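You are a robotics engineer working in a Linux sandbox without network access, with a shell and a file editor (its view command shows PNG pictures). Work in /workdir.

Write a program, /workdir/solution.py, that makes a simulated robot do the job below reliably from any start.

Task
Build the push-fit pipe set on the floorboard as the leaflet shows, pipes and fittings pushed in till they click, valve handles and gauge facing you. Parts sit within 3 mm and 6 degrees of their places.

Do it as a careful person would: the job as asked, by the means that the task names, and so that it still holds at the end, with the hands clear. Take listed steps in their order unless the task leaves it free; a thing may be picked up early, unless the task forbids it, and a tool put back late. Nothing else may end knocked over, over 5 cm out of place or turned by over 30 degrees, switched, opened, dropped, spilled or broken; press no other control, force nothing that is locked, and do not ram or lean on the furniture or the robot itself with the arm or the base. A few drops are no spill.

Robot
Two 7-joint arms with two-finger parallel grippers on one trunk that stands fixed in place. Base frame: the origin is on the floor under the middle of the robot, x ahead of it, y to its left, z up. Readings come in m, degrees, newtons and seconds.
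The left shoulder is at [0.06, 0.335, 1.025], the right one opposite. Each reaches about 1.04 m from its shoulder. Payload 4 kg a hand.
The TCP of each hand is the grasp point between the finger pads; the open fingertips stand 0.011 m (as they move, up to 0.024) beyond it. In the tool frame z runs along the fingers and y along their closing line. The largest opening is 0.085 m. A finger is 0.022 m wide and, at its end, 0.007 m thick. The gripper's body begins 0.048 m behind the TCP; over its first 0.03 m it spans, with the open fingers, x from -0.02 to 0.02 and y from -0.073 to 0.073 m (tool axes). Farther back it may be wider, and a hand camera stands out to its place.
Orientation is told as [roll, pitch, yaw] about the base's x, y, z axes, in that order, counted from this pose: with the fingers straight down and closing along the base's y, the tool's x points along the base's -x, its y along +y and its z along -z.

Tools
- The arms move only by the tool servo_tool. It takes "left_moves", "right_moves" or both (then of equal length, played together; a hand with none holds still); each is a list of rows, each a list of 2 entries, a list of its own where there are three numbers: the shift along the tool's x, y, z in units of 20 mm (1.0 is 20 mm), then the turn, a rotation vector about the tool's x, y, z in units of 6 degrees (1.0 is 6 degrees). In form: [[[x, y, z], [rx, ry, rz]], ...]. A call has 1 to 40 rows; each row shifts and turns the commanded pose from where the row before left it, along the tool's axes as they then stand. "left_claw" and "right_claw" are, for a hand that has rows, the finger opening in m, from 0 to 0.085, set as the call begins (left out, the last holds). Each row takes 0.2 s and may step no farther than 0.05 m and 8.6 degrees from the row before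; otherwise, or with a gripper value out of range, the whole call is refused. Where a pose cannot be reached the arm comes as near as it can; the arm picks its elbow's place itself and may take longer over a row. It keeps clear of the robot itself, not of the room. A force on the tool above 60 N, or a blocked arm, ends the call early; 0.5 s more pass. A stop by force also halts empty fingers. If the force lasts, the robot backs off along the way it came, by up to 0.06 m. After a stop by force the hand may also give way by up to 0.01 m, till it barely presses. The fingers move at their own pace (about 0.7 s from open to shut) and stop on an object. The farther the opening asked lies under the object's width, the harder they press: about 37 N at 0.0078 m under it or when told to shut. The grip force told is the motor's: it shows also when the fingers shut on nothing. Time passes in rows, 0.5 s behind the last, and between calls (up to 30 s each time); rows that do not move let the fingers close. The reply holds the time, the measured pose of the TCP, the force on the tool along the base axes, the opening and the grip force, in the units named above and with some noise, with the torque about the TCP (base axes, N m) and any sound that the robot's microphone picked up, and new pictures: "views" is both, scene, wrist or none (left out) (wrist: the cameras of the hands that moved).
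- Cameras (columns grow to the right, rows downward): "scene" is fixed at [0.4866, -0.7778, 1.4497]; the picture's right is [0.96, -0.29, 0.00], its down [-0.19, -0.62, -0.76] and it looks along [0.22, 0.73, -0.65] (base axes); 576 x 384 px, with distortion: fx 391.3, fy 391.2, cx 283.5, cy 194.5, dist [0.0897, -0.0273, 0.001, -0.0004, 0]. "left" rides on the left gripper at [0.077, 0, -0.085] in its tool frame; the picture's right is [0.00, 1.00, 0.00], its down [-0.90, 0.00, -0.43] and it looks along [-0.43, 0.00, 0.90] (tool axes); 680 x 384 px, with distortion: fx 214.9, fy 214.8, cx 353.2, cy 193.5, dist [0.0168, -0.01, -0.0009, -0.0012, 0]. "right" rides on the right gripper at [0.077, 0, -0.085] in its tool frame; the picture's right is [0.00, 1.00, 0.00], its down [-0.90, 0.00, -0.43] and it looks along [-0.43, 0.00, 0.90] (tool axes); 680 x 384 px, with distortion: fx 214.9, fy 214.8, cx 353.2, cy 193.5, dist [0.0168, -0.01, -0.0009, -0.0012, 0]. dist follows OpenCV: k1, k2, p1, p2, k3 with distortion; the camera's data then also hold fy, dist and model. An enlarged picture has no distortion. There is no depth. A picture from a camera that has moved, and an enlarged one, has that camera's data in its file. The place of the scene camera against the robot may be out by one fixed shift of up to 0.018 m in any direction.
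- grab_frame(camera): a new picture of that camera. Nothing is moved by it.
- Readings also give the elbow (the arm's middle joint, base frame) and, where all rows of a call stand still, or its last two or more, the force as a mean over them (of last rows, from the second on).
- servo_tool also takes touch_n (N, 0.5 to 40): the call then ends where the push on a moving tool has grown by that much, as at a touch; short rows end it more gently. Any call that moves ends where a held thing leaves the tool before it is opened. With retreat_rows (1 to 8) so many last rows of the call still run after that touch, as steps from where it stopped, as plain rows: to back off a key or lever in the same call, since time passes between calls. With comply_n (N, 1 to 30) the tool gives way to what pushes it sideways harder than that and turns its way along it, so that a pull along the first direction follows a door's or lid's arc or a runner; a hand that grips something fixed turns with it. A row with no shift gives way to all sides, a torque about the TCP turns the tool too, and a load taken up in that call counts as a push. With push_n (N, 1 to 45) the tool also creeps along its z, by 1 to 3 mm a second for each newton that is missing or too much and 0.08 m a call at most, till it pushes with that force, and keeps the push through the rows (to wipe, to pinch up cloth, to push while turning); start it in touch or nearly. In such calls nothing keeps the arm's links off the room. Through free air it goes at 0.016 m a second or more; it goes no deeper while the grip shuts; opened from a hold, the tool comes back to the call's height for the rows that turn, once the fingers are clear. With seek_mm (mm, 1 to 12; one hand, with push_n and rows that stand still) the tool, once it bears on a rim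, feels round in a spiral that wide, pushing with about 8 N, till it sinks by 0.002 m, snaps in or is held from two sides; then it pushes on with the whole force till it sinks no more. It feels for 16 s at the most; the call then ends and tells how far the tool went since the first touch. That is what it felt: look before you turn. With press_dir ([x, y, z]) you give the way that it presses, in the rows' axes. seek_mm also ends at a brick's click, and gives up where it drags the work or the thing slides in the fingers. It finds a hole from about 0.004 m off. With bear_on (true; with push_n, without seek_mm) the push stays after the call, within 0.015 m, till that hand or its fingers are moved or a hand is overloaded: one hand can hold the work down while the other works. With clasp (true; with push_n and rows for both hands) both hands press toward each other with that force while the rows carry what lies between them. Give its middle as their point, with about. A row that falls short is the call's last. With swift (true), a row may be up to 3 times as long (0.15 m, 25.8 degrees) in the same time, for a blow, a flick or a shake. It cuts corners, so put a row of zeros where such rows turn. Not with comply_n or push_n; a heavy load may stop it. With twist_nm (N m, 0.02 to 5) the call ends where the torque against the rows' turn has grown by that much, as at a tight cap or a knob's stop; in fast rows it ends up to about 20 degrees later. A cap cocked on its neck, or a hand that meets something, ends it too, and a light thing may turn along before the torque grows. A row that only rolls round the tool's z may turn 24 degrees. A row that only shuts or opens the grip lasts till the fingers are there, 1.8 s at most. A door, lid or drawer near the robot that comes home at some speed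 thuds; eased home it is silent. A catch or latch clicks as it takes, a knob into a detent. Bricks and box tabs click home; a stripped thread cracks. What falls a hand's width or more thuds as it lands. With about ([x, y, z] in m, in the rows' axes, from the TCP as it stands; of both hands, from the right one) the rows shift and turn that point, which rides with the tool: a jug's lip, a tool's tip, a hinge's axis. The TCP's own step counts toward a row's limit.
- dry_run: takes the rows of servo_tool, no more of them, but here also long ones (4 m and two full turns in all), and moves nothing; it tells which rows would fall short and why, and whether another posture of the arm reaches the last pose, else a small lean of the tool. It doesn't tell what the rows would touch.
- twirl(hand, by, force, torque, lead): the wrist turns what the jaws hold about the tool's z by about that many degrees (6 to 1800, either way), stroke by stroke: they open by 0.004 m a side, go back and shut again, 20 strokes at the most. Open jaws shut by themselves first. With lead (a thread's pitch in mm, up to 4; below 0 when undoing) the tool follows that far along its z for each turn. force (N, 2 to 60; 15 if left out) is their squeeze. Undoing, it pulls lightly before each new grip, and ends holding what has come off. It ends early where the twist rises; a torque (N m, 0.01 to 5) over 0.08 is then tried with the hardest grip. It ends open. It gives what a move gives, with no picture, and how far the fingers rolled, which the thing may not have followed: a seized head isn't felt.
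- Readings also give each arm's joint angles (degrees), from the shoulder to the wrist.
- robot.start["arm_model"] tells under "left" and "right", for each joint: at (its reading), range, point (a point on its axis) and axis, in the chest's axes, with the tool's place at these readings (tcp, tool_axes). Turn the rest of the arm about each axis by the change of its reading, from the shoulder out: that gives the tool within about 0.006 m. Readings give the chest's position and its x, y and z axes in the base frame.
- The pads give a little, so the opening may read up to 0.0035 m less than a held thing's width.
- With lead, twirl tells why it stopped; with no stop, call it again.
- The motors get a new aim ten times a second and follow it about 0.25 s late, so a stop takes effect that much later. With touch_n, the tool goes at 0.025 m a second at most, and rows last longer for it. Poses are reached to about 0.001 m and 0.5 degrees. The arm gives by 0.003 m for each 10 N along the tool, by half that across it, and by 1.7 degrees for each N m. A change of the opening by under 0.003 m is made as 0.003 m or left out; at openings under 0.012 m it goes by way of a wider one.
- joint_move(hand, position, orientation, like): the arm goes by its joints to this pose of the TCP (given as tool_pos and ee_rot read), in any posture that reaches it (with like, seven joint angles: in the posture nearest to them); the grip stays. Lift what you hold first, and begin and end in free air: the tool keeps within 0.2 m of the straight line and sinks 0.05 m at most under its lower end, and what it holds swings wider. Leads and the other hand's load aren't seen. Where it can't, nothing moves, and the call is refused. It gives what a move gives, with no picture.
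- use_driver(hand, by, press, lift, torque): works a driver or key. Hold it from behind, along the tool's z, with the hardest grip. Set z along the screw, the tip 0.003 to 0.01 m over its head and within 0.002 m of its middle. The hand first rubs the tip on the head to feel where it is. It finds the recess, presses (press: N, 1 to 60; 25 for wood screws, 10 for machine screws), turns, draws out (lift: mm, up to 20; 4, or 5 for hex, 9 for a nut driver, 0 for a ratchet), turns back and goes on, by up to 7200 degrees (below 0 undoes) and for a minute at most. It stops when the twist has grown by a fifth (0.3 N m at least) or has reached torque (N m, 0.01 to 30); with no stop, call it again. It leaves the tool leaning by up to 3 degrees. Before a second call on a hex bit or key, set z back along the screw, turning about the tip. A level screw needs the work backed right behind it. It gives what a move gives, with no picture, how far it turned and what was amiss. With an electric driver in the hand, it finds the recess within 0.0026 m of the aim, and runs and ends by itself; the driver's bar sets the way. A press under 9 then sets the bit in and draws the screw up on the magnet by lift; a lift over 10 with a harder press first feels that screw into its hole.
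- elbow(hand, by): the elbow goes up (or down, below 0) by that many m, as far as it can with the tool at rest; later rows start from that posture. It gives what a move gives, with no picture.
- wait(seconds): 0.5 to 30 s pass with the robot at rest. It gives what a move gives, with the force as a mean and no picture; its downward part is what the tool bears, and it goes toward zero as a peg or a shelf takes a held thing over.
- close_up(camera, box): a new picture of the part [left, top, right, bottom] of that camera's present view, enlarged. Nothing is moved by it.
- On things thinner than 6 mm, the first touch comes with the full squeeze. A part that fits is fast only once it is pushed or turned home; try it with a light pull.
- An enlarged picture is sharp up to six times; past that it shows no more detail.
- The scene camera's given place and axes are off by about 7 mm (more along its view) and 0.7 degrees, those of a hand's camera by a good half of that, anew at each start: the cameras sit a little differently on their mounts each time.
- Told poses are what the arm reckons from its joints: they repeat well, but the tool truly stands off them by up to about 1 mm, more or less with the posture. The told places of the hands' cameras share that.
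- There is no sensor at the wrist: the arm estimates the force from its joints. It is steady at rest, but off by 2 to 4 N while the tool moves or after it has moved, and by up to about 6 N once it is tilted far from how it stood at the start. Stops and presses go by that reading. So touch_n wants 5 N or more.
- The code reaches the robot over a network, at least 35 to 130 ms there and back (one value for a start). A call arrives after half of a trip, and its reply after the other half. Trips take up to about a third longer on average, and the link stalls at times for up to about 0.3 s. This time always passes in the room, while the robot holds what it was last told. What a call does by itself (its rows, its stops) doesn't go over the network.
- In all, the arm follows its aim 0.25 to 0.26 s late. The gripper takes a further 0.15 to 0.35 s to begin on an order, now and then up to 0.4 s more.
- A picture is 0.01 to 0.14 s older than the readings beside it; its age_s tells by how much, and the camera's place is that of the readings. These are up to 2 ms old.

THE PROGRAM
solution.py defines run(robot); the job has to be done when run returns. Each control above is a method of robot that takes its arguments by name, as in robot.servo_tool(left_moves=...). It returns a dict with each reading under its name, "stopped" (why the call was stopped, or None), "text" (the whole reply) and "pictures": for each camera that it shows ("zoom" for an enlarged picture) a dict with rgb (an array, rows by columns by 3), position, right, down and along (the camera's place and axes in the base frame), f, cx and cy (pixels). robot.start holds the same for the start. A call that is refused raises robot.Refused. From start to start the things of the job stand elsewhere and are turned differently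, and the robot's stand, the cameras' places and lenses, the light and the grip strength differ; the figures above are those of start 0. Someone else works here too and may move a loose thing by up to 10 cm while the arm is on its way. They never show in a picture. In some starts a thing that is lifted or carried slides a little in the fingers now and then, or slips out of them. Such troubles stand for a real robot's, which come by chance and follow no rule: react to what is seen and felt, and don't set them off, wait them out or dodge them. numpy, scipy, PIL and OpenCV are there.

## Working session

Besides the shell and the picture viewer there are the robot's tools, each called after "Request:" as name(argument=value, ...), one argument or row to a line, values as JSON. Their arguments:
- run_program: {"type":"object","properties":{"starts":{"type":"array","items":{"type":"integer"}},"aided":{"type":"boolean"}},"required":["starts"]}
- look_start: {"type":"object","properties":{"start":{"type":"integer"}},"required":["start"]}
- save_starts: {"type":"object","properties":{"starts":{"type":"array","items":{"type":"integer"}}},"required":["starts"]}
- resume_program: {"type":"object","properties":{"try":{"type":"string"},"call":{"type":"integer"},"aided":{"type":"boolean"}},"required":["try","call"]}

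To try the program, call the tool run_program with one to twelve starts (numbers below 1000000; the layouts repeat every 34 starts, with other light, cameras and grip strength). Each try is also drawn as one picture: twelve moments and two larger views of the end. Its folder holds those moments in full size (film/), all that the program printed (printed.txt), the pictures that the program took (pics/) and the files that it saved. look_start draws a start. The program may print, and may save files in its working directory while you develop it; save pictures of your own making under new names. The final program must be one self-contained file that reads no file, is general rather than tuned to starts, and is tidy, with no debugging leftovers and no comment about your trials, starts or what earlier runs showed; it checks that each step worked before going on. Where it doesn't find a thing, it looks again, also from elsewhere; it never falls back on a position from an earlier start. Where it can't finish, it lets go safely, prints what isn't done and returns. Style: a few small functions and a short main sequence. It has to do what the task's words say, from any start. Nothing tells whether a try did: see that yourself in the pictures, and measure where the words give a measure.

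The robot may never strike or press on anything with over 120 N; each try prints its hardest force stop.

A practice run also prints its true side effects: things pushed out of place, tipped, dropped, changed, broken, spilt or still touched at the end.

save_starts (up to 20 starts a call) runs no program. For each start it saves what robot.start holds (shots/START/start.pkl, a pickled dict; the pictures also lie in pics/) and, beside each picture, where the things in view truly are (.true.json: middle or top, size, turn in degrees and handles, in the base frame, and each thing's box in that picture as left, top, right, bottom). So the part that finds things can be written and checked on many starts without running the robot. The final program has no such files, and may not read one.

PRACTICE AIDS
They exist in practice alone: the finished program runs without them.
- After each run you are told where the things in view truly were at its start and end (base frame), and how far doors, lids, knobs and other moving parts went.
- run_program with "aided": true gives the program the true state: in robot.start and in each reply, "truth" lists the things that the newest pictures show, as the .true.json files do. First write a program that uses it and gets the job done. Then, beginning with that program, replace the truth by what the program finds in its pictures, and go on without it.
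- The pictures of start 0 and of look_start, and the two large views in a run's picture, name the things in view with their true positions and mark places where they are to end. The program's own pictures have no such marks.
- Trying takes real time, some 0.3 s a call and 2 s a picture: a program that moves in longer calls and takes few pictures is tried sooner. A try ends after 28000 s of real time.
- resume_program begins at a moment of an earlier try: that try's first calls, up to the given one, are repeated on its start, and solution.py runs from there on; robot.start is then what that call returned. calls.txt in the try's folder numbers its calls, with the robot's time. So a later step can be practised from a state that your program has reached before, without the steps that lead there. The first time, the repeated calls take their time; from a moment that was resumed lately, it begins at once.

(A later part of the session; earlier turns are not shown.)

```bash
cd /workdir && cat src/d_vision.py
```

```text
# ---------------------------------------------------------------- seeing

HUES = {'wood': (0, 0), 'plain': (-0.11, -0.22), 'red': (0.65, -0.16), 'blue': (-0.48, -0.66),
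        'copper': (0.27, 0.09)}

Match = namedtuple('Match', 'score T')


def best_of(matches):
    return max(matches, key=lambda match: match.score)


class View:
    """An undistorted picture with the poses of the camera and of the hand that is in its way.

    Colours are judged against the tones of the bench's wood.
    """
    WAYS = 8

    def __init__(self, picture, camera, tool=None, opening=None, wood=None):
        self.camera, self.eye, self.tool, self.opening = camera, camera[:3, 3], tool, opening
        self.f, self.centre = picture['f'], np.array([picture['cx'], picture['cy']])
        self.size = np.array(picture['rgb'].shape[1::-1])
        red, green, blue = cv2.split(np.log(picture['rgb'].astype(np.float32) + 20))
        self.tones = cv2.GaussianBlur(
            cv2.merge([(red + green + blue) / 3, red - green, green - blue]), (0, 0), 0.8)
        self.wood = np.median(self.tones, axis=(0, 1)) if wood is None else wood

    def project(self, points):
        q = apply(inv(self.camera), points)
        return q[..., :2] / np.maximum(q[..., 2:], 0.01) * self.f + self.centre

    def ground(self, pixels, z):
        """Where the rays through these pixels meet the height z."""
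        flat = (np.asarray(pixels) - self.centre) / self.f
        rays = np.concatenate([flat, np.ones_like(flat[..., :1])], -1) @ self.camera[:3, :3].T
        return self.eye + rays * (z - self.eye[2]) / np.minimum(rays[..., 2:], -1e-3)

    def sees(self, points):
        pixels = self.project(points)
        seen = ((pixels > 3) & (pixels < self.size - 4)).all(-1)
        if self.tool is not None:
            eye, P = apply(inv(self.tool), self.eye), apply(inv(self.tool), points)
            sides = (hand_boxes(self.opening) - eye) / (P - eye + 1e-12)[:, None, None]
            enter, leave = sides.min(2).max(2), sides.max(2).min(2)
            seen &= ~((enter < leave) & (enter > 0) & (enter < 0.99)).any(1)
        return seen

    @cached_property
    def colours(self):
        """For each colour, the pixels that have it."""
        light, *hue = np.moveaxis(self.tones - self.wood, -1, 0)
        nearest = np.argmin([np.hypot(hue[0] - a, hue[1] - b) for a, b in HUES.values()], axis=0)
        masks = {name: nearest == i for i, name in enumerate(HUES)}
        return {**masks, 'white': masks['plain'] & (light > -0.4)}

    def tint(self, model, T):
        """The share of the model's spots that have their colour; 0 if a colour is out of sight."""
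        shares = []
        for colour, spots in model.spots:
            points = apply(T, spots[model.shows(spots, apply(inv(T), self.eye))])
            u, v = np.round(self.project(points[self.sees(points)])).astype(int).T
            shares.append(self.colours[colour][v, u].mean() if len(u) >= 3 else 0)
        return min(shares, default=1)

    def patches(self, colour, z, gap):
        """Middle and heading of each patch of the colour, taken to be at the height z."""
        scale = self.f / (self.eye[2] - z)
        mask = cv2.medianBlur(self.colours[colour].astype(np.uint8), 3)
        joined = cv2.dilate(mask, np.ones((int(gap * scale) + 1,) * 2, np.uint8))
        labels = cv2.connectedComponents(joined)[1] * mask
        areas = np.bincount(labels.ravel())[1:] / scale ** 2
        for label in np.flatnonzero((areas > 100 * MM ** 2) & (areas < 6000 * MM ** 2)) + 1:
            points = self.ground(np.argwhere(labels == label)[:, ::-1], z)
            yield points.mean(0), heading(np.linalg.eigh(np.cov(points.T))[1][:, -1])

    @cached_property
    def slopes(self):
        gx, gy = (cv2.Sobel(self.tones, -1, i, 1 - i, scale=1 / 8) for i in (1, 0))
        return cv2.merge([(gx * gx).sum(2), (gx * gy).sum(2), (gy * gy).sum(2)])

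    @staticmethod
    def contrast(slopes, nx, ny):
        """Strength of the edge that has this normal, less what runs across it."""
        xx, xy, yy = np.moveaxis(slopes, -1, 0)
        along = np.maximum(xx * nx * nx + 2 * xy * nx * ny + yy * ny * ny, 0)
        return np.maximum(np.sqrt(along) - 1.5 * np.sqrt(np.maximum(xx + yy - along, 0)), 0)

    @cached_property
    def edge_maps(self):
        maps = []
        for a in np.arange(self.WAYS) * np.pi / self.WAYS:
            g = self.contrast(self.slopes, float(np.cos(a)), float(np.sin(a)))
            g = cv2.dilate(g * g / (g * g + 0.02 ** 2), np.ones((3, 3), np.uint8))
            maps.append(cv2.GaussianBlur(g, (0, 0), 1.0))
        return np.array(maps)

    def outline(self, model, T):
        """The model's edge points in sight at the pose T, and their directions, in its frame.

        They are thinned where the picture crowds them.
        """
        eye = apply(inv(T), self.eye)
        points, ways = model.edges(eye)
        rays = points - eye
        share = (norm(np.cross(ways, unit(rays)), axis=1) * self.sees(apply(T, points))
                 * np.minimum(1, 0.6 * MM * self.f / norm(rays, axis=1)))
        kept = np.diff(np.floor(np.cumsum(share)), prepend=0) > 0
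        return points[kept], ways[kept]

    def trace(self, outline, T):
        """Pixels and normals of an outline."""
        points, ways = outline
        pixels = self.project(apply(T, points))
        way = unit(self.project(apply(T, points + 0.1 * MM * ways)) - pixels)
        return pixels, way[:, ::-1] * [1, -1]

    def nearest_edges(self, pixels, normals, reach):
        """How far along each normal the likeliest edge lies, and how sure that edge is."""
        s = np.arange(-reach - 1.0, reach + 1.5)
        grid = (pixels[:, None] + s[:, None] * normals[:, None]).astype(np.float32)
        g = self.contrast(cv2.remap(self.slopes, grid, None, cv2.INTER_LINEAR),
                          normals[:, :1], normals[:, 1:])
        before, at, after = g[:, :-2], g[:, 1:-1], g[:, 2:]
        sure = (at > before) * (at >= after) * at ** 2 / (at ** 2 + 0.012 ** 2)
        offsets = s[1:-1] + (after - before) / np.maximum(4 * at - 2 * before - 2 * after, 1e-9)
        best = np.arange(len(g)), (sure * at ** 0.25 * np.exp(-(s[1:-1] / reach) ** 2)).argmax(1)
        return np.clip(offsets[best], -reach, reach), sure[best]


def slide(view, model, T, reach, count=1):
    """The level shifts of the pose, within reach, at which the model's edges match best."""
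    outline = view.outline(model, T)
    if len(outline[0]) < 12:
        return [Match(0.0, T)]
    pixels, normals = view.trace(outline, T)
    middle = apply(T, outline[0].mean(0))
    r = int(np.clip(reach * view.f / norm(middle - view.eye), 1, 350))
    ways = np.round(np.arctan2(normals[:, 1], normals[:, 0]) / np.pi * view.WAYS).astype(int)
    votes = np.zeros((2 * r + 1, 2 * r + 1), np.float32)
    for (u, v), way in zip(np.round(pixels).astype(int), ways % view.WAYS):
        patch = view.edge_maps[way, max(v - r, 0):v + r + 1, max(u - r, 0):u + r + 1]
        top, left = max(r - v, 0), max(r - u, 0)
        votes[top:top + patch.shape[0], left:left + patch.shape[1]] += patch
    matches = []
    for _ in range(count):
        _, most, _, where = cv2.minMaxLoc(votes)
        cv2.circle(votes, where, 8, 0, -1)
        there = view.ground(view.project(middle) + where - r, middle[2])
        matches.append(Match(most / len(pixels), shifted(T, there - middle)))
    return matches


def fit(views, model, T, give, near=None, reaches=(5, 3, 2, 2)):
    """Draws the pose onto the pictures' edges; the score is the share of the edges that match.

    give tells how far the pose may well be from near (or from T), in mm along its three axes
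    and in degrees about them.
    """
    near = T if near is None else near
    axes = np.kron(np.eye(2), near[:3, :3])
    stiff = axes / np.r_[np.array(give[:3]) * MM, np.radians(give[3:])] ** 2 @ axes.T
    for reach in reaches:
        outlines = [(view, view.outline(model, T)) for view in views]
        outlines = [(view, outline) for view, outline in outlines if len(outline[0]) >= 12]
        if not outlines:
            return Match(0.0, T)
        for _ in range(3):
            pivot = apply(T, model.pivot)
            pulls = [edge_pulls(view, outline, T, pivot, reach) for view, outline in outlines]
            J, offsets, sure = map(np.concatenate, zip(*pulls))
            w = sure / (1 + (3 * offsets / reach) ** 2) / reach ** 2
            off = np.r_[pivot - apply(near, model.pivot), turn_between(near, T)]
            step = np.linalg.solve(J.T * w @ J + stiff, J.T * w @ offsets - stiff @ off)
            T = shifted(turned(T, step[3:], pivot), step[:3])
    return Match(float(np.mean(sure * np.exp(-(offsets / 1.5) ** 4))), T)


def edge_pulls(view, outline, T, pivot, reach):
    """For each point of an outline: how it moves with the pose, its miss, and how sure that is."""
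    pixels, normals = view.trace(outline, T)
    points = apply(T, outline[0])
    q = apply(inv(view.camera), points)
    pull = np.c_[normals, -(normals * q[:, :2]).sum(1) / q[:, 2]] * view.f / q[:, 2:]
    pull = pull @ view.camera[:3, :3].T
    return np.c_[pull, np.cross(points - pivot, pull)], *view.nearest_edges(pixels, normals, reach)


def locate(view, model, guesses, reach, give):
    """The best match of the model within reach of any of these poses; the first is the likeliest."""
    starts = [slide(view, model, T, reach)[0] for T in guesses]
    starts[1:] = sorted(starts[1:], key=lambda start: -start.score)[:3]
    return best_of(fit([view], model, start.T, give, guesses[0]) for start in starts)


def camera_mount(pictures, opening):
    """The camera's true pose in the tool frame, from a picture and close-ups of the open pads."""
    pads, tool = pad_edges(opening), leaning((0, 0, 0))
    wide, *close = [View(picture, tool @ NOMINAL_MOUNT) for picture in pictures]
    give = (10, 10, 10, 0.6, 0.6, 0.6)
    guesses = [shifted(tool, UP * dz * MM) for dz in sorted(range(-16, 17, 2), key=abs)]
    score, T = fit(close, pads, locate(wide, pads, guesses, 0.014, give).T, give, tool, (4, 3, 2, 2, 2))
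    return Match(score, inv(T) @ tool @ NOMINAL_MOUNT)
```

```bash
cd /workdir && cat src/e_arm.py src/f_bench.py
```

```text
# ---------------------------------------------------------------- an arm

STILL = [[0, 0, 0], [0, 0, 0]]
REACH = 0.69  # from the shoulder to the wrist

Thing = namedtuple('Thing', 'kind T score')


def rows_between(A, B, step):
    """The rows that take the tool straight from one pose to another."""
    shift, turn = B[:3, 3] - A[:3, 3], A[:3, :3].T @ turn_between(A, B)
    n = int(max(1, np.ceil(norm(shift) / step), np.ceil(np.degrees(norm(turn)) / 7)))
    axes = [A[:3, :3] @ Rotation.from_rotvec(turn * i / n).as_matrix() for i in range(n)]
    return [[(R.T @ shift / n / 0.02).tolist(), (np.degrees(turn) / n / 6).tolist()] for R in axes]


class Arm:
    """One arm with its hand and camera; held is the thing in the hand, in the tool frame."""

    def __init__(self, robot, side):
        start = robot.start
        self.robot, self.side, self.outward = robot, side, 1 if side == 'left' else -1
        self.shoulder = (np.array(start['arm_model'][side]['point'][1]) @ start['chest axes']
                         + start['chest position'])
        self.lens, self.mount, self.wood = start['pictures'][side], NOMINAL_MOUNT, None
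        self.held, self.clicked = None, False
        self.read(start)

    def read(self, reply):
        self.tool = pose(reply[f'{self.side}_tool_pos'], *reply[f'{self.side}_ee_rot']) @ FINGERS_DOWN
        self.opening = reply[f'{self.side}_grip_width']
        self.joints, self.stopped = reply[f'{self.side}_joint angles'], reply['stopped']
        self.clicked |= 'snap' in reply['text']

    @property
    def part(self):
        """The pose of the held part in the base frame."""
        return self.tool @ self.held.T

    @property
    def wound_up(self):
        return min(self.joints[1], self.joints[5]) < 5 or max(np.abs(self.joints[::2])) > 90

    def unwind(self):
        """Takes the plain posture, with the elbow up, where the tool stands."""
        angles = Rotation.from_matrix((self.tool @ FINGERS_DOWN)[:3, :3]).as_euler('xyz', degrees=True)
        try:
            self.read(self.robot.joint_move(hand=self.side, position=self.tool[:3, 3].tolist(),
                                            orientation=angles.tolist(), like=[0, 20, 0, 95, 0, 40, 0]))
        except self.robot.Refused as refusal:
            print(f'the {self.side} arm keeps its posture: {refusal}')

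    def stretch(self, tool):
        return norm(apply(tool, (0, 0, -0.31)) - self.shoulder)

    def servo(self, rows, claw=None, **how):
        if claw is not None:
            how[f'{self.side}_claw'] = float(np.clip(claw, 0, WIDEST))
        self.read(self.robot.servo_tool(**{f'{self.side}_moves': rows}, **how))
        if self.held and self.opening < self.held.kind.width - 6 * MM:
            lost, self.held = self.held, None
            raise Trouble(f'the {lost.kind.name} slipped out of the fingers')

    def move(self, goal, step=0.035, **how):
        """Goes straight to the pose, through free air."""
        rows = rows_between(self.tool, goal, step) + [STILL] * 2
        for i in range(0, len(rows), 40):
            self.servo(rows[i:i + 40], **how)
            if self.stopped:
                raise Trouble(f'the {self.side} arm was stopped: {self.stopped}')
        if norm(self.tool[:3, 3] - goal[:3, 3]) > 0.01 or norm(turn_between(self.tool, goal)) > 0.1:
            raise Trouble(f'the {self.side} arm does not reach {np.round(goal[:3, 3], 2)}')

    def rise(self, by, step=0.02):
        self.move(shifted(self.tool, UP * by), step)

    def feel(self, goal, force=8):
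        """Goes slowly towards the pose till it touches something: how far it stays short."""
        self.servo(rows_between(self.tool, goal, 0.005)[:40], touch_n=force)
        return norm(self.tool[:3, 3] - goal[:3, 3])

    def press(self, force, rows=10):
        """Presses straight down, giving way sideways."""
        self.servo([STILL] * rows, push_n=force, comply_n=min(3, force + 1),
                   press_dir=(-self.tool[2, :3]).tolist())

    def set_fingers(self, opening):
        self.held = None
        self.servo([STILL], claw=opening)

    def picture(self, point, size):
        """An enlarged picture round the point that is so many m high."""
        q = apply(inv(self.tool @ self.mount), point)
        full, f = np.array(self.lens['rgb'].shape[1::-1]), self.lens['f']
        half = full / 2 * np.clip(f * size / q[2] / full[1], 1 / 6, 1)
        middle = np.clip(q[:2] / q[2] * f + (self.lens['cx'], self.lens['cy']), half, full - half)
        box = np.round(np.r_[middle - half, middle + half]).astype(int).tolist()
        return self.robot.close_up(camera=self.side, box=box)['pictures']['zoom']

    def look(self, point, size):
        return View(self.picture(point, size), self.tool @ self.mount, self.tool, self.opening, self.wood)

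    def wake(self):
        """Brings the camera on top, over the bench, and finds how it sits on the hand."""
        goal = leaning((0.6, 0.3 * self.outward, max(self.tool[2, 3], 1.0)))
        joints = self.robot.start['arm_model'][self.side]
        wound = joints['at'][-1] * np.dot(joints['axis'][-1], joints['tool_axes'][2])
        roll = (heading(goal[:3, 0] @ self.tool[:3, :3]) + wound + 180) % 360 - 180 - wound
        self.servo([[[0, 0, 0], [0, 0, roll / 6 / 16]]] * 16, claw=WIDEST)
        for back in (0, 0.03, -0.03):
            self.move(shifted(goal, (-back, 0, 0)))
            pictures = [self.picture(apply(self.tool, (0, y, -0.006)), size)
                        for y, size in ((0, 1), (-0.04, 0.046), (0.04, 0.046))]
            score, mount = camera_mount(pictures, self.opening)
            if score > 0.5:
                self.mount = mount
                return
        raise Trouble(f'the {self.side} camera does not show its own fingers')


# ---------------------------------------------------------------- the bench

OVERHEAD = 0.33  # the camera's height over the bench when it looks for parts
STANDING = (20, 20, 1.5, 1, 1)


def find_board(arms):
    """The pose of the board's top, from the whole pictures of both hands."""
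    for shift in ((0, 0, 0), (0.03, 0, 0.06), (-0.05, 0, -0.03)):
        views = []
        for arm in arms:
            arm.move(shifted(arm.tool, shift))
            views.append(arm.look(apply(arm.tool @ arm.mount, UP), 9))
        x, y, height = views[0].eye
        starts = [slide(views[0], BOARD, pose((x + 0.1, y, height - depth), yaw=yaw), 1)[0]
                  for depth in np.geomspace(0.22, 0.48, 24) for yaw in range(-12, 13, 3)]
        starts.sort(key=lambda start: -start.score)
        score, T = best_of(fit(views, BOARD, start.T, (20, 20, 20, 0.01, 0.01, 5)) for start in starts[:4])
        if score > 0.4:
            return T
    raise Trouble('the floorboard is not in sight')


def standing_guesses(view, kind, foot):
    """Poses at which a part of this kind may stand upright in the view."""
    if kind is LOOP:
        return [pose((*middle[:2], foot), yaw=way + side)
                for middle, way in view.patches('copper', foot + 0.045, 0.03) for side in (-90, 90)]
    lid = kind.model.above(kind.height - 5.5 * MM)
    under = pose(view.ground(view.size / 2, foot + kind.height) - UP * kind.height)
    guesses = [T for score, T in slide(view, lid, under, 1, count=8) if score > 0.3]
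    if kind.faces:
        guesses = [best_of(Match(view.tint(kind.model, T @ pose(yaw=yaw)), T @ pose(yaw=yaw))
                           for yaw in range(0, 360, 12)).T for T in guesses]
    return guesses


def overlap(a, b):
    middles = [apply(thing.T, UP * thing.kind.height / 2) for thing in (a, b)]
    return norm((middles[0] - middles[1])[:2]) < 0.4 * (a.kind.width + b.kind.width)


def sift(things, rivals):
    """The things that are likely and have no likelier rival, the surest first."""
    kept = []
    for thing in sorted(things, key=lambda thing: -thing.score):
        if thing.score > 0.4 and not any(rivals(thing, other) for other in kept):
            kept.append(thing)
    return kept


class Bench:
    """What is known of the board, of the parts built on it and of the loose parts."""

    def __init__(self, arms, steps):
        self.arms, self.steps, self.done = arms, steps, []
        self.board, self.loose, self.racks = find_board(arms), [], []
        views = self.tour()
        self.board = fit(views, BOARD, self.board, (5, 5, 5, 0.01, 0.01, 1)).T
        for view in views:
            self.notice(view)
        self.racks = [self.rack(kinds) for kinds in (PIPES, INSERTS, (LOOP,))]

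    @property
    def top(self):
        return self.board[2, 3] - BOARD_HEIGHT

    @property
    def wanted(self):
        return [step.kind for step in self.steps[len(self.done):]]

    @property
    def build(self):
        """The board with the parts on it, as one model in the base frame."""
        parts = [solid for step in self.done for solid in step.kind.model.solids_at(self.board @ step.seat)]
        return Model(BOARD.solids_at(self.board) + parts)

    def rack(self, kinds):
        """Points on a box that encloses the rack of these kinds."""
        things = [thing for thing in self.loose if thing.kind in kinds]
        points = [apply(thing.T, thing.kind.model.skin) / MM
                  for thing in things[:sum(kind in kinds for kind in self.wanted)]]
        if not points:
            return np.empty((0, 3))
        low, high = np.vstack(points).min(0) - 14, np.vstack(points).max(0) + 14
        low[2], high[2] = self.top / MM, (self.top + kinds[0].raised + kinds[0].sunk) / MM
        return Block(low, high).skin

    def obstacles(self):
        loose = [apply(thing.T, thing.kind.model.skin) for thing in self.loose]
        return np.vstack([self.build.skin, *self.racks, *loose])

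    def travel(self, arm, goal, **how):
        """Takes the hand up, across over all that is in between, and down to the pose."""
        for other in self.arms:
            if other is not arm:
                self.park(other)
        self.busy = arm
        self.hop(arm, goal, **how)

    def hop(self, arm, goal, **how):
        load = hand_corners(arm.opening)
        if arm.held:
            load = np.vstack([load, apply(arm.held.T, arm.held.kind.model.skin)])
        hangs = -min((load @ T[2, :3]).min() for T in (arm.tool, goal))
        points, start = self.obstacles(), arm.tool[:3, 3]
        path = np.linspace(start, goal[:3, 3], 20)
        near = (norm(points[:, None, :2] - path[:, :2], axis=2) < 0.12).any(1)
        height = points[near, 2].max(initial=self.top) + hangs + 0.02
        if height > start[2]:
            arm.rise(height - start[2])
        if height > goal[2, 3]:
            arm.move(shifted(goal, UP * (height - goal[2, 3])), **how)
        arm.move(goal, **how)

    def park(self, arm):
        goal = leaning((0.6, 0.42 * arm.outward, self.top + 0.32))
        if norm(arm.tool[:3, 3] - goal[:3, 3]) > 0.02:
            self.hop(arm, goal)
            if arm.wound_up:
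                arm.unwind()

    def overlook(self, arm, x, y):
        """A view of the bench from straight above this place, reaching forward from it."""
        if arm.wound_up:
            self.park(arm)
        tool = leaning((0, 0, 0))
        self.travel(arm, shifted(tool, (x, y, self.top + OVERHEAD) - apply(tool, arm.mount[:3, 3])),
                    claw=WIDEST)
        view = arm.look((x + 0.08, y, self.top), 0.3)
        arm.wood = view.wood
        return view

    def tour(self, offset=(0, 0)):
        """Views of the whole bench on both sides of the board."""
        x, y = self.board[:2, 3] + offset
        return [self.overlook(arm, x + dx, y + dy * arm.outward) for arm in self.arms
                for dx, dy in ((-0.14, 0.42), (0.02, 0.42), (0.02, 0.2), (-0.14, 0.2))]

    def find(self, view, kind):
        """The loose parts of this kind that stand in the view."""
        model, build = kind.model.above(kind.sunk), self.build
        for guess in standing_guesses(view, kind, self.top + kind.raised):
            crown = apply(guess, ring(kind.width / 2, kind.height))
            if view.tint(model, guess) > 0.2 and build.shows(crown, view.eye).mean() > 0.7:
                score, T = locate(view, model, [guess], 0.012 if kind is LOOP else 0.004, (*STANDING, kind.spin))
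                yield Thing(kind, T, score * min(1, view.tint(model, T) / 0.7))

    def notice(self, view):
        """Brings the list of loose parts up to date: those of them that the view shows."""
        def top(thing):
            return apply(thing.T, UP * thing.kind.height)

        def faded(thing):
            in_sight = view.sees(np.array([thing.T[:3, 3], top(thing)])).all()
            return thing._replace(score=thing.score * (0.85 if in_sight else 1))

        seen = sift([thing for kind in dict.fromkeys(self.wanted) for thing in self.find(view, kind)],
                    lambda a, b: norm(view.project(top(a)) - view.project(top(b))) < 8)
        self.loose = sift(seen + [faded(thing) for thing in self.loose], overlap)
        return [thing for thing in self.loose
                if any(other.kind is thing.kind and overlap(thing, other) for other in seen)]

    def check(self, point):
        """Looks over the bench round this point: the parts that are seen there."""
        arm = min(self.arms, key=lambda arm: norm(arm.shoulder - point))
        return self.notice(self.overlook(arm, min(point[0] - 0.06, self.board[0, 3] + 0.06), point[1]))

    def seek(self, kind, near):
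        """A loose part of this kind that has just been seen, by choice one near this point."""
        def best(things):
            return max((thing for thing in things if thing.kind is kind), default=None,
                       key=lambda thing: min(thing.score, 0.7) - 0.3 * norm(thing.T[:3, 3] - near))

        for offset in ((0, 0), (0.04, 0.07), (-0.04, -0.07), None):
            for _ in range(3):
                known = best(self.loose)
                thing = known and best(self.check(known.T[:3, 3]))
                if thing:
                    return thing
            for view in self.tour(offset) if offset else ():
                self.notice(view)
        raise Trouble(f'no {kind.name} is to be seen')

    def forget(self, thing):
        self.loose = [other for other in self.loose if other is not thing]
```

```bash
cd /workdir && cat src/g_work.py dev/hook.py dev/lib.py dev/replay.py
```

```text
# ---------------------------------------------------------------- taking a part

LEEWAY = 0.016  # how much wider than a part the fingers open
LEANS = (25, 35, 45, 15, 55, 5)
SPINS = sorted(range(-90, 91, 15), key=abs)

Plan = namedtuple('Plan', 'cost arm T grasp')


def grasp_of(kind, lean, grip, yaw):
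    """The tool's pose in the part's frame."""
    tool = leaning((0, 0, 0), lean)
    lowest = apply(tool, (-0.011, 0, fingertip(kind.width)))
    return pose(yaw=yaw) @ shifted(tool, ((lean - 40) / 5 * MM, 0, grip) - lowest)


def awkwardness(arm, tool, kind, points, margin):
    """Grows where the open hand, coming down to this pose, is cramped, stretched or twisted."""
    opening = kind.width + LEEWAY
    points = points[points[:, 2] > apply(tool, hand_corners(opening))[:, 2].min()]
    room = min(clearance(shifted(tool, UP * up), opening, points) for up in (0, 0.01, 0.02, 0.04))
    return (max(0, margin - room) / MM + max(0, arm.stretch(shifted(tool, UP * 0.1)) - REACH) / (4 * MM)
            + abs(heading(np.cross(tool[:3, 1], -UP))) / 30)


def seats(bench, arm, step, grasp):
    """The poses that the part may have in its seat, the easiest for this grasp first."""
    points = bench.build.skin
    options = [bench.board @ step.seat @ pose(yaw=spin) for spin in SPINS[:1 if step.kind.faces else 7]]
    costs = [awkwardness(arm, shifted(T, UP * step.kind.drop) @ grasp, step.kind, points, 0.004) for T in options]
    return [(costs[i], options[i]) for i in np.argsort(costs)]


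def plan(bench, step, thing):
    """The arm and the grasp with which the thing is best taken and fitted."""
    kind, points, plans = thing.kind, bench.obstacles(), []
    points = points[norm((points - thing.T[:3, 3])[:, :2], axis=1) < 0.2]
    for arm, lean, grip, yaw in product(bench.arms, LEANS, kind.grips, (0, -30, 30) if kind in VALVES else (0,)):
        grasp = grasp_of(kind, lean, grip, yaw)
        cost = 0.4 * LEANS.index(lean) + 1.5 * (grip > kind.grips[0]) + 5 * abs(arm.shoulder[1] - thing.T[1, 3])
        if plans and cost > min(plans)[0]:
            continue
        cost += seats(bench, arm, step, grasp)[0][0]
        for T in [thing.T @ pose(yaw=spin) for spin in SPINS[:1 if kind.faces else None]]:
            plans.append((cost + awkwardness(arm, T @ grasp, kind, points, 0.007), len(plans), arm, T, grasp))
    cost, _, *choice = min(plans)
    return Plan(cost, *choice)


def headroom(kind, T, tool):
    """How far the hand must rise from this grasp for its fingertips to be well over the part."""
    return (apply(T, kind.model.skin)[:, 2].max() + 0.015
            - apply(tool, hand_corners(kind.width))[:, 2].min())


def fetch(bench, step):
    """Finds the step's part and picks it up: the arm that holds it."""
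    kind = step.kind
    thing = bench.seek(kind, apply(bench.board, step.seat[:3, 3]))
    _, arm, T, grasp = plan(bench, step, thing)
    over = UP * headroom(kind, T, T @ grasp)
    bench.travel(arm, shifted(T @ grasp, over), claw=kind.width + LEEWAY)
    bench.forget(thing)
    view = arm.look(apply(T, kind.model.pivot), 0.12 if kind is LOOP else 0.075)
    score, T = locate(view, kind.model.above(kind.sunk), [T], 0.005, (*STANDING, kind.spin))
    if score < 0.5:
        raise Trouble(f'the {kind.name} is not where it was')
    arm.move(shifted(T @ grasp, over))
    if arm.feel(T @ grasp) > 0.004:
        raise Trouble(f'the hand met something on its way to the {kind.name}')
    arm.set_fingers(0)
    if abs(arm.opening - kind.width) > 0.004:
        arm.set_fingers(kind.width + LEEWAY)
        raise Trouble(f'the fingers missed the {kind.name}')
    in_hand = inv(arm.tool) @ T
    arm.held = Thing(kind, shifted(in_hand, apply(in_hand, kind.model.pivot) * (0, -1, 0)), score)
    arm.rise(kind.sunk + 0.01, step=0.007)
    return arm


# ---------------------------------------------------------------- fitting a part

def inspect(arm):
    """Measures how the part sits in the fingers; it may have slid."""
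    kind, T = arm.held.kind, arm.part
    pivot = apply(T, kind.model.pivot)
    view = arm.look(pivot, 0.1 if kind is LOOP else 0.025 + kind.width)
    guesses = [shifted(turned(T, arm.tool[:3, 1] * np.radians(tip), pivot), -UP * down * MM)
               for tip in (0, -7, 7, -14, 14) for down in (0, 4, 8, 12)]
    score, T = locate(view, kind.model, guesses, 0.005, (3, 0.3, 2, 0.5, 2, kind.spin))
    if score < 0.35:
        raise Trouble(f'the {kind.name} is not seen clearly in the fingers')
    arm.held = Thing(kind, inv(arm.tool) @ T, score)


def aim(bench, arm, step, seat):
    """The seat's pose, set right by a look at the mouth that the part is to enter."""
    mouth = apply(bench.board, (0, step.seat[1, 3], step.mouth))
    view = arm.look(mouth, 0.1 if step.kind is LOOP or step.host is BOARD else 0.06)
    score, T = locate(view, step.host, [bench.board], 0.004, (3, 3, 0.3, 0.01, 0.01, 0.05))
    if score < 0.4:
        raise Trouble(f'the place for the {step.kind.name} is not seen clearly')
    return T @ inv(bench.board) @ seat


def push_home(arm):
    """Presses the part down, harder each time, till it has clicked."""
    for force in (26, 32, 40):
        if not arm.clicked:
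            arm.press(force)
    arm.press(1, rows=5)
    if not arm.clicked:
        raise Trouble(f'the {arm.held.kind.name} did not click')


def place(bench, arm, step, attempt):
    """Brings the held part into its seat and lets go of it."""
    kind, depth = step.kind, step.mouth - step.seat[2, 3]

    def tool(height, back=0):
        return seat @ pose((-back, 0, height)) @ inv(arm.held.T)

    options = seats(bench, arm, step, inv(arm.held.T))[:3]
    seat = options[attempt % len(options)][1]
    bench.travel(arm, tool(depth + 0.02, back=0.045))
    inspect(arm)
    seat = aim(bench, arm, step, seat)
    arm.move(tool(depth + 0.015))
    arm.move(tool(depth + 0.004), step=0.006)
    arm.clicked = False
    short = arm.feel(tool(kind.drop - (0.003 if kind.clicks else 0)))
    if short > depth - kind.drop - 0.006:
        raise Trouble(f'the {kind.name} did not go in')
    if kind.clicks:
        push_home(arm)
    elif short > 0.003:
        arm.press(8)
        arm.press(1, rows=5)
    arm.set_fingers(kind.width + LEEWAY - 0.003)
    arm.rise(headroom(kind, seat, arm.tool))
    verify(arm, kind, seat, step.mouth if kind in PIPES else -1)


def verify(arm, kind, seat, low):
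    view = arm.look(apply(seat, kind.model.pivot), 0.12 if kind is LOOP else 0.075)
    hidden = {**dict.fromkeys(PIPES, 0.034), **dict.fromkeys(INSERTS, 0.026), LOOP: 0.022}.get(kind, 0)
    score, T = locate(view, kind.model.above(hidden), [seat], 0.004, (3, 3, 3, 1, 1, kind.spin))


def recover(bench):
    """After trouble, an empty hand looks at where it was, and a full one straightens up."""
    arm = bench.busy
    if not arm.held:
        bench.check(arm.tool[:3, 3])
    elif arm.wound_up:
        bench.park(arm)


def build(bench, step):
    """Does one step of the leaflet, and tries again where something goes wrong."""
    for attempt in range(6):
        arm = next((arm for arm in bench.arms if arm.held), None)
        try:
            if attempt:
                recover(bench)
            place(bench, arm or fetch(bench, step), step, attempt if arm else 0)
            bench.done.append(step)
            return
        except Trouble as trouble:
            print(trouble)
    raise Trouble(f'the {step.kind.name} could not be fitted')


def run(robot):
    arms, steps = [Arm(robot, side) for side in ('left', 'right')], leaflet()
    for arm in arms:
        arm.wake()
    bench = Bench(arms, steps)
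    try:
        for step in steps:
            build(bench, step)
    except Trouble as trouble:
        print(trouble)
    for arm in arms:
        bench.park(arm)


# ================================================================ development hook
import pickle as _pk, time as _tm, sys as _sys, builtins as _bi
np.set_printoptions(precision=3, suppress=True, linewidth=170)
class _Rec:
    def __init__(s, robot):
        s._r, s.start, s.Refused, s.n, s.last = robot, robot.start, robot.Refused, 0, robot.start
        s.f = open('rec.pk', 'wb'); s.put('start', {}, robot.start)
    def put(s, name, k, r):
        r = dict(r)
        r['pictures'] = {c: {**p, 'rgb': cv2.imencode('.png', p['rgb'])[1]} for c, p in r.get('pictures', {}).items()}
        _pk.dump((name, k, r), s.f); s.f.flush()
    def __getattr__(s, name):
        def call(**k):
            r = getattr(s._r, name)(**k); s.n += 1; s.put(name, k, r); s.last = r
            return r
        return call
_LOG = None
def _log(*a):
    _bi.print('%4d' % ROBOT.n, *a, file=_LOG, flush=True)
def print(*a):
    _bi.print('[%d]' % ROBOT.n, *a); _log('***', *a)
def _d(A, B, pivot=(0, 0, 0)):
    D = inv(A) @ B
    return 'd%s r%s' % (np.round((apply(D, pivot) - pivot) * 1000, 1), np.round(np.degrees(Rotation.from_matrix(D[:3, :3]).as_rotvec()), 1))
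_FITS = []
def _wrap():
    g = globals(); loc = g['locate']
    def locate(view, model, guesses, *a, **k):
        m = loc(view, model, guesses, *a, **k); who = _sys._getframe(1).f_code.co_name
        if who not in ('find', 'camera_mount', 'match'):
            _log('   %-8s %.2f' % (who, m.score), _d(guesses[0], m.T))
            if _FITS is not None and 'KEEP' in g: _FITS.append((ROBOT.n, who, ROBOT.last, view, model, guesses[0], m))
        return m
    g['locate'] = locate
    def wrap(owner, name, text):
        f = owner[name] if isinstance(owner, dict) else getattr(owner, name)
        def w(*a, **k):
            r = f(*a, **k); _log(text(r, *a, **k)); return r
        owner.__setitem__(name, w) if isinstance(owner, dict) else setattr(owner, name, w)
    F = lambda arm: 'F%s' % np.array(ROBOT.last[arm.side + '_ft_force'])
    Z = lambda arm: 'foot%s' % np.round(arm.part[:3, 3] * 1000, 1) if arm.held else ''
    wrap(Arm, 'feel', lambda r, arm, goal, **k: '   feel short %.1f %s %s %s' % (r * 1000, 'touch' if arm.stopped else '', F(arm), Z(arm)))
    wrap(Arm, 'press', lambda r, arm, force, **k: '   press %d clicks %d %s %s %s' % (force, arm.clicked, F(arm), Z(arm), arm.stopped or ''))
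    wrap(Arm, 'set_fingers', lambda r, arm, o: '   fingers %.1f' % (arm.opening * 1000))
    wrap(Arm, 'unwind', lambda r, arm: '   unwind %s' % np.round(arm.joints))
    wrap(g, 'camera_mount', lambda r, *a: 'mount %.2f %s' % (r.score, _d(NOMINAL_MOUNT, r.T)))
    wrap(g, 'plan', lambda r, bench, step, thing: '%s at %s score %.2f tilt %.0f: %s cost %.1f lean %.0f yaw %.0f' % (
        thing.kind.name, np.round(thing.T[:3, 3] * 1000), thing.score, tilt(thing.T), r.arm.side, r.cost, 180 - tilt(r.grasp), heading(np.cross((r.T @ r.grasp)[:3, 1], -UP))))
_wrap()
_run = run
def run(robot):
    global ROBOT, _LOG
    _LOG = open('log.txt', 'w')
    ROBOT = _Rec(robot); t0 = _tm.process_time()
    try: _run(ROBOT)
    finally: print('cpu %.0f s' % (_tm.process_time() - t0))
import glob,pickle,sys,time,json
for f in sorted(glob.glob('/workdir/src/*.py')): exec(compile(open(f).read(),f,'exec'))
np.set_printoptions(precision=3,suppress=True,linewidth=170)
def ld(f): return pickle.load(open(f,'rb'))
def TT(p,R): T=np.eye(4); T[:3,:3]=R; T[:3,3]=p; return T
def draw(pic,view,model,T,col=(0,255,0),im=None):
    im=pic['rgb'][:384,:680,::-1].copy() if im is None else im
    px,n=view.trace(view.outline(model,T),T)
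    for u in px: cv2.circle(im,tuple(np.round(u*8).astype(int)),8,col,-1,cv2.LINE_AA,3)
    return im
def sheet(ims,n,out='/workdir/pics/m.png',scale=1):
    H=max(i.shape[0] for i in ims);W=max(i.shape[1] for i in ims)
    ims=[np.pad(i,((0,H-i.shape[0]),(0,W-i.shape[1]),(0,0))) for i in ims]
    while len(ims)%n: ims.append(np.zeros_like(ims[0]))
    m=np.vstack([np.hstack(ims[i:i+n]) for i in range(0,len(ims),n)])
    cv2.imwrite(out,cv2.resize(m,None,fx=scale,fy=scale,interpolation=cv2.INTER_AREA) if scale!=1 else m)
def label(im,t): cv2.putText(im,t,(3,14),0,0.5,(0,0,0),3); cv2.putText(im,t,(3,14),0,0.5,(0,255,255),1); return im
def show(T): return 'at %s rpy %s'%(np.round(T[:3,3]*1000,2),np.round(Rotation.from_matrix(T[:3,:3]).as_euler('xyz',degrees=True),2))
def records(d):
    out=[]
    with open(f'/workdir/runs/{d}/rec.pk','rb') as f:
        while True:
            try: out.append(pickle.load(f))
            except (EOFError,pickle.UnpicklingError): return out
def decoded(r):
    r=dict(r); r['pictures']={c:{**p,'rgb':cv2.imdecode(p['rgb'],1)} for c,p in r['pictures'].items()}; return r
"""replay(d): runs the present program on the replies recorded in runs/d"""
exec(open('/workdir/dev/lib.py').read())
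exec(compile(open('/workdir/dev/hook.py').read(),'hook','exec'))
class End(BaseException): pass
class Fake:
    Refused=ValueError
    def __init__(s,d,until=1e9): s.recs=records(d); s.start=s.last=decoded(s.recs[0][2]); s.n=0; s.until=until
    def __getattr__(s,name):
        def call(**k):
            if s.n+1>=min(len(s.recs),s.until+1) or s.recs[s.n+1][0]!=name: raise End(f'{s.n+1} {name}')
            s.n+=1; s.last=decoded(s.recs[s.n][2]); return s.last
        return call
def replay(d,until=1e9,log=sys.stdout,main=None):
    global ROBOT,_LOG,KEEP
    ROBOT=Fake(d,until); _LOG=log; KEEP=1; _FITS.clear()
    try: return (main or _run)(ROBOT)
    except End as e: _bi.print('replay ends at',e)
def overlay(f):
    n,who,rep,view,model,T0,m=f; pic=rep['pictures']['zoom']
    return label(draw(pic,view,model,m.T),'%d %s %.2f %s'%(n,who,m.score,_d(T0,m.T)))
def truth_of(start):
    return json.load(open(f'/workdir/shots/{start%34}/pics/000_scene.true.json'))['things']
KINDS={'thin red pipe':PIPES[0],'wide red pipe':PIPES[1],'wide blue pipe':PIPES[2],'thin blue pipe':PIPES[3],'thin pipe collar':COLLARS[0],'wide pipe collar':COLLARS[1],
 'thin pipe insert':INSERTS[0],'wide pipe insert':INSERTS[1],'push-fit stop end':STOP_END,'red service valve':VALVES[0],'blue service valve':VALVES[1],'copper test loop':LOOP}
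def true_things(start):
    out=[]
    for t in truth_of(start):
        k=KINDS[t['name']]
        if k is LOOP: continue
        T=pose([*t['centre'][:2],0.74+k.raised],yaw=t['yaw']+90 if k.faces else 0)
        out.append(Thing(k,T@pose((0.007,0,0)) if k.faces else T,0.9))
    return out+[Thing(LOOP,pose((0.825,-0.33,0.746)),0.9)]
def true_bench(start):
    class R: start=ld(f'/workdir/shots/0/start.pkl')
    b=Bench.__new__(Bench); b.arms=[Arm(R,s) for s in ('left','right')]; b.steps=leaflet(); b.done=[]; b.board=pose((0.705,-0.03,0.798)); b.loose=true_things(start)
    b.racks=[b.rack(kinds) for kinds in (PIPES, INSERTS, (LOOP,))]; return b
def looks(d):
    """(n, side, picture, tool, opening, truth, box) of each close-up"""
    last=None
    for n,(name,k,r) in enumerate(records(d)):
        if name=='close_up':
            s=k['camera']
            if s!='scene': yield n,s,decoded(r)['pictures']['zoom'],pose(last[s+'_tool_pos'],*last[s+'_ee_rot'])@FINGERS_DOWN,last[s+'_grip_width'],r.get('truth'),k['box']
        elif 'left_tool_pos' in r: last=r
```

```bash
cd /workdir && ls runs | tail -20; for s in 1 2; do echo "== $s"; grep -n -B12 -A14 '\*\*\*' runs/021_start$s/log.txt | grep -v '^--$' | cut -c1-170 | head -120; done
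```

```text
017_start15
017_start3
017_start4
017_start6
017_start8
018_start4
019_start4
020_start0
020_start4
020_start7
021_start0
021_start1
021_start10
021_start16
021_start2
021_start3
021_start5
021_start6
021_start8
021_start9
== 1
114- 284    inspect  0.71 d[ 0.2  0.  -0. ] r[ 0.  -0.9 -0. ]
115- 285    aim      0.94 d[-0.8  0.1  0. ] r[0. 0. 0.]
116- 288    feel short 0.4  F[1.2 1.4 0.1] foot[ 705.3 -147.4  832.1]
117- 289    fingers 27.6
118- 291    verify   0.99 d[ 0.2 -0.1  0.3] r[ 0.  -0.1 -0. ]
119- 295 stop end at [ 569. -338.  739.] score 0.82 tilt 1: right cost 0.4 lean 35 yaw -0
120- 297    fetch    0.73 d[-0.8  0.   1.3] r[0.1 0.2 0. ]
121- 299    feel short 0.4  F[-1.3 -3.3  0. ] 
122- 300    fingers 28.0
123- 305    inspect  0.84 d[-0.1 -0.  -0.4] r[-0.1  0.5  0. ]
124- 306    aim      0.73 d[ 2.  -1.1  0.1] r[-0. -0.  0.]
125- 309    feel short 19.3 touch F[-1.8 -2.9  2.2] foot[706.1  88.  850.4]
126: 309 *** the stop end did not go in
127- 313    inspect  0.83 d[-0. -0. -0.] r[-0.1  0.1  0. ]
128- 314    aim      0.72 d[ 2.1 -0.8  0.1] r[-0. -0. -0.]
129- 317    feel short 5.5  F[-2.5 -4.7  8.2] foot[705.6  88.2 836.5]
130- 318    press 26 clicks 1 F[-1.8 -5.6 25.6] foot[704.9  88.  835.5] 
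131- 319    press 1 clicks 1 F[ 3.2 -1.1  3. ] foot[704.6  87.7 835.5] 
132- 320    fingers 40.7
133- 322    verify   0.70 d[-1.1 -0.4  1.7] r[-0. -0. -0.]
134- 325 stop end at [ 746. -460.  739.] score 0.85 tilt 1: right cost 0.6 lean 25 yaw 0
135- 328    fetch    0.77 d[-1.7 -0.2  1.5] r[-0.   0.8 -0. ]
136- 330    feel short 1.4  F[-0.6 -3.4  0.9] 
137- 331    fingers 0.0
138- 332    fingers 43.5
139: 332 *** the fingers missed the stop end
140- 337 stop end at [ 661. -490.  739.] score 0.83 tilt 1: right cost 0.8 lean 25 yaw -0
141- 339    fetch    0.74 d[-1.2 -0.3  1.4] r[0.1 0.9 0. ]
142- 341    feel short 0.8  F[-0.3 -2.6  1.1] 
143- 342    fingers 27.6
144- 347    inspect  0.80 d[ 0.1 -0.  -0. ] r[-0.  -0.5 -0. ]
145- 348    aim      0.91 d[-0.3 -1.3  0.1] r[-0. -0. -0.]
146- 351    feel short 5.7 touch F[-1.8 -2.8  0.5] foot[ 705.4 -148.5  836.8]
147- 352    press 26 clicks 1 F[-4.6 -3.4 25.6] foot[ 705.8 -147.8  835.2] 
148- 353    press 1 clicks 1 F[ 3.  -1.5  2.8] foot[ 705.1 -148.1  835.2] 
149- 354    fingers 40.7
150- 356    verify   0.78 d[-0.7  0.5  1.3] r[-0.   0.4  0. ]
151- 359 red valve at [ 716. -337.  740.] score 0.83 tilt 0: right cost 0.9 lean 25 yaw 26
152- 362    fetch    0.85 d[-0.2 -0.   1.6] r[-0.1 -0.3  0.3]
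153- 364    feel short 0.9  F[-0.3 -2.1  1.1] 
172- 403    verify   0.84 d[-0.2 -0.2  1.3] r[ 0.   0.  -0.2]
173- 407 gauge loop at [ 826. -330.  745.] score 0.83 tilt 0: right cost 0.4 lean 35 yaw 0
174- 409    fetch    0.88 d[-0.6  0.5  1.8] r[ 0.1 -0.1 -0.1]
175- 411    feel short 0.7  F[-0.3 -3.1  0.9] 
176- 412    fingers 42.8
177- 417    inspect  0.84 d[-0.7 -0.   0.9] r[-0.   0.4  0.1]
178- 418    aim      0.72 d[ 0.1 -1.   0.5] r[ 0.  -0.  -0.1]
179- 421    feel short 6.3 touch F[-1.2 -3.4 -0.2] foot[705.4 -29.9 908.6]
180- 422    press 26 clicks 1 F[-3.2 -5.5 23.4] foot[707.6 -29.7 907.1] 
181- 423    press 1 clicks 1 F[ 2.7 -0.9  2. ] foot[706.5 -29.9 907.3] 
182- 424    fingers 56.4
183- 426    verify   0.87 d[ 0.4 -0.5  1.8] r[-0.3 -0.3 -0. ]
184: 428 *** cpu 68 s
== 2
39- 107    fingers 14.9
40- 112    inspect  0.85 d[-0.4 -0.3  0.7] r[-0.3 -0.1  0. ]
41- 113    aim      0.90 d[-0.3 -0.5 -0.3] r[ 0.   0.  -0.1]
42- 116    feel short 4.6  F[-3.6  1.1  6.7] foot[ 705.2 -148.   765.1]
43- 117    press 26 clicks 1 F[-3.4  2.1 24.8] foot[ 705.9 -147.6  763.8] 
44- 118    press 1 clicks 1 F[ 2.5 -3.3  3.3] foot[ 705.1 -147.5  763.7] 
45- 119    fingers 27.7
46- 121    verify   0.96 d[ 0.7  0.  -0.5] r[ 0.  -0.6 -0. ]
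47- 124 thin collar at [698. 351. 739.] score 0.73 tilt 0: left cost 0.6 lean 25 yaw 0
48- 127    fetch    0.89 d[-0.6  0.1  0.5] r[-0.   0.3 -0. ]
49- 129    feel short 0.9  F[-0.3 -0.2  1.3] 
50- 130    fingers 40.9
51: 133 *** the thin collar slipped out of the fingers
52- 138 thin collar at [ 625. -370.  739.] score 0.78 tilt 0: right cost 1.0 lean 45 yaw -0
53- 141    fetch    0.81 d[-0.9  0.4  0.6] r[0.1 0.1 0. ]
54- 143    feel short 1.0  F[0.7 1.5 0.3] 
55- 144    fingers 40.3
56- 149    inspect  0.83 d[ 0.  -0.1  0. ] r[0.  0.9 0. ]
57- 150    aim      0.91 d[-0.1 -0.4 -0. ] r[ 0. -0.  0.]
58- 153    feel short 0.9  F[0.4 1.6 0.3] foot[704.   88.3 798. ]
59- 154    fingers 54.5
60- 156    verify   0.69 d[-0.5  0.  -0.2] r[ 0.1 -0.   0. ]
61- 159 wide collar at [ 578. -237.  739.] score 0.77 tilt 0: right cost 1.3 lean 45 yaw 0
62- 162    fetch    0.90 d[-0.6  0.6  0.4] r[ 0.1  0.1 -0. ]
63- 164    feel short 1.0  F[-0.4  2.7  0.3] 
64- 165    fingers 47.5
65- 170    inspect  0.89 d[-2.2  0.2 -0.3] r[-0.1 -0.3 -0. ]
157- 372    feel short 3.9  F[-0.4  0.3  3.2] foot[704.9  13.9 856. ]
158- 373    press 26 clicks 1 F[-1.3  0.8 24.2] foot[706.5  13.8 854.5] 
159- 374    press 1 clicks 1 F[2.6 2.9 2.6] foot[705.5  13.7 854.5] 
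160- 375    fingers 48.8
161- 377    verify   0.86 d[ 0.5 -0.  -0.4] r[ 0. -0.  0.]
162- 381 blue valve at [ 779. -161.  740.] score 0.79 tilt 1: right cost 2.5 lean 25 yaw 4
163- 384    fetch    0.87 d[ 0.2 -0.2  0. ] r[-0.1 -0.6 -0.1]
164- 386    feel short 1.2  F[-0.1  1.6  1.4] 
165- 387    fingers 34.7
166- 392    inspect  0.70 d[-2.3  0.2 -0.7] r[0.2 0.9 0.4]
167- 393    aim      0.97 d[-0.4 -0.4 -0. ] r[-0. -0. -0.]
168- 396    feel short 22.5 touch F[0.7 2.  0.6] foot[706.8 -72.4 874.7]
169: 396 *** the blue valve did not go in
170- 400    inspect  0.79 d[-0.7  0.2  1.1] r[ 0.1  1.  -0.2]
171- 401    aim      0.99 d[-0.  -0.5 -0. ] r[-0. -0. -0.]
172- 404    feel short 4.1  F[-1.5  2.1  4.5] foot[705.9 -72.8 856.2]
173- 405    press 26 clicks 1 F[-2.8  0.  24.6] foot[709.9 -71.7 849.8] 
174- 406    press 1 clicks 1 F[2.7 3.1 1.7] foot[706.5 -72.3 849.5] 
175- 407    fingers 48.8
176- 409    verify   0.85 d[-0.1  0.7 -0.5] r[ 0.2 -0.1 -3.6]
177- 413 gauge loop at [ 826. -330.  745.] score 0.87 tilt 0: right cost 0.4 lean 35 yaw 0
178- 415    fetch    0.90 d[-0.4 -0.1  0.7] r[-0.   0.1 -0.2]
179- 417    feel short 1.1  F[1.6 1.8 0.4] 
180- 418    fingers 42.9
181- 423    inspect  0.83 d[-2.5  0.1 -2.3] r[-0.   0.2  0.1]
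182- 424    aim      0.85 d[ 0.1  0.2 -0.3] r[ 0. -0. -0.]
183- 427    feel short 27.2 touch F[-0.3  1.   1. ] foot[705.9 -28.6 929.6]
184: 427 *** the gauge loop did not go in
185- 431    inspect  0.83 d[0.2 0.  0.1] r[-0.  -0.1  0.1]
186- 432    aim      0.86 d[-0.  -0.  -0.3] r[ 0. -0. -0.]
187- 435    feel short 27.1 touch F[-0.7  2.3  1. ] foot[705.9 -28.2 929.5]
188: 435 *** the gauge loop did not go in
189- 439    inspect  0.81 d[0.4 0.  0.1] r[-0.  -0.1 -0.2]
190- 440    aim      0.85 d[-0.2 -0.  -0.5] r[ 0. -0. -0.]
191- 443    feel short 5.7  F[-1.5 -1.2  4.7] foot[705.4 -31.1 907.8]
192- 444    press 26 clicks 1 F[-2.7 -1.8 22.4] foot[711.4 -23.8 904.4] 
193- 445    press 1 clicks 1 F[3.2 3.7 1.1] foot[708.7 -24.6 904.2] 
194- 446    fingers 56.4
195- 448    verify   0.91 d[ 0.2 -0.3  1. ] r[-0.1 -0.3  0.2]
196: 451 *** cpu 71 s
```

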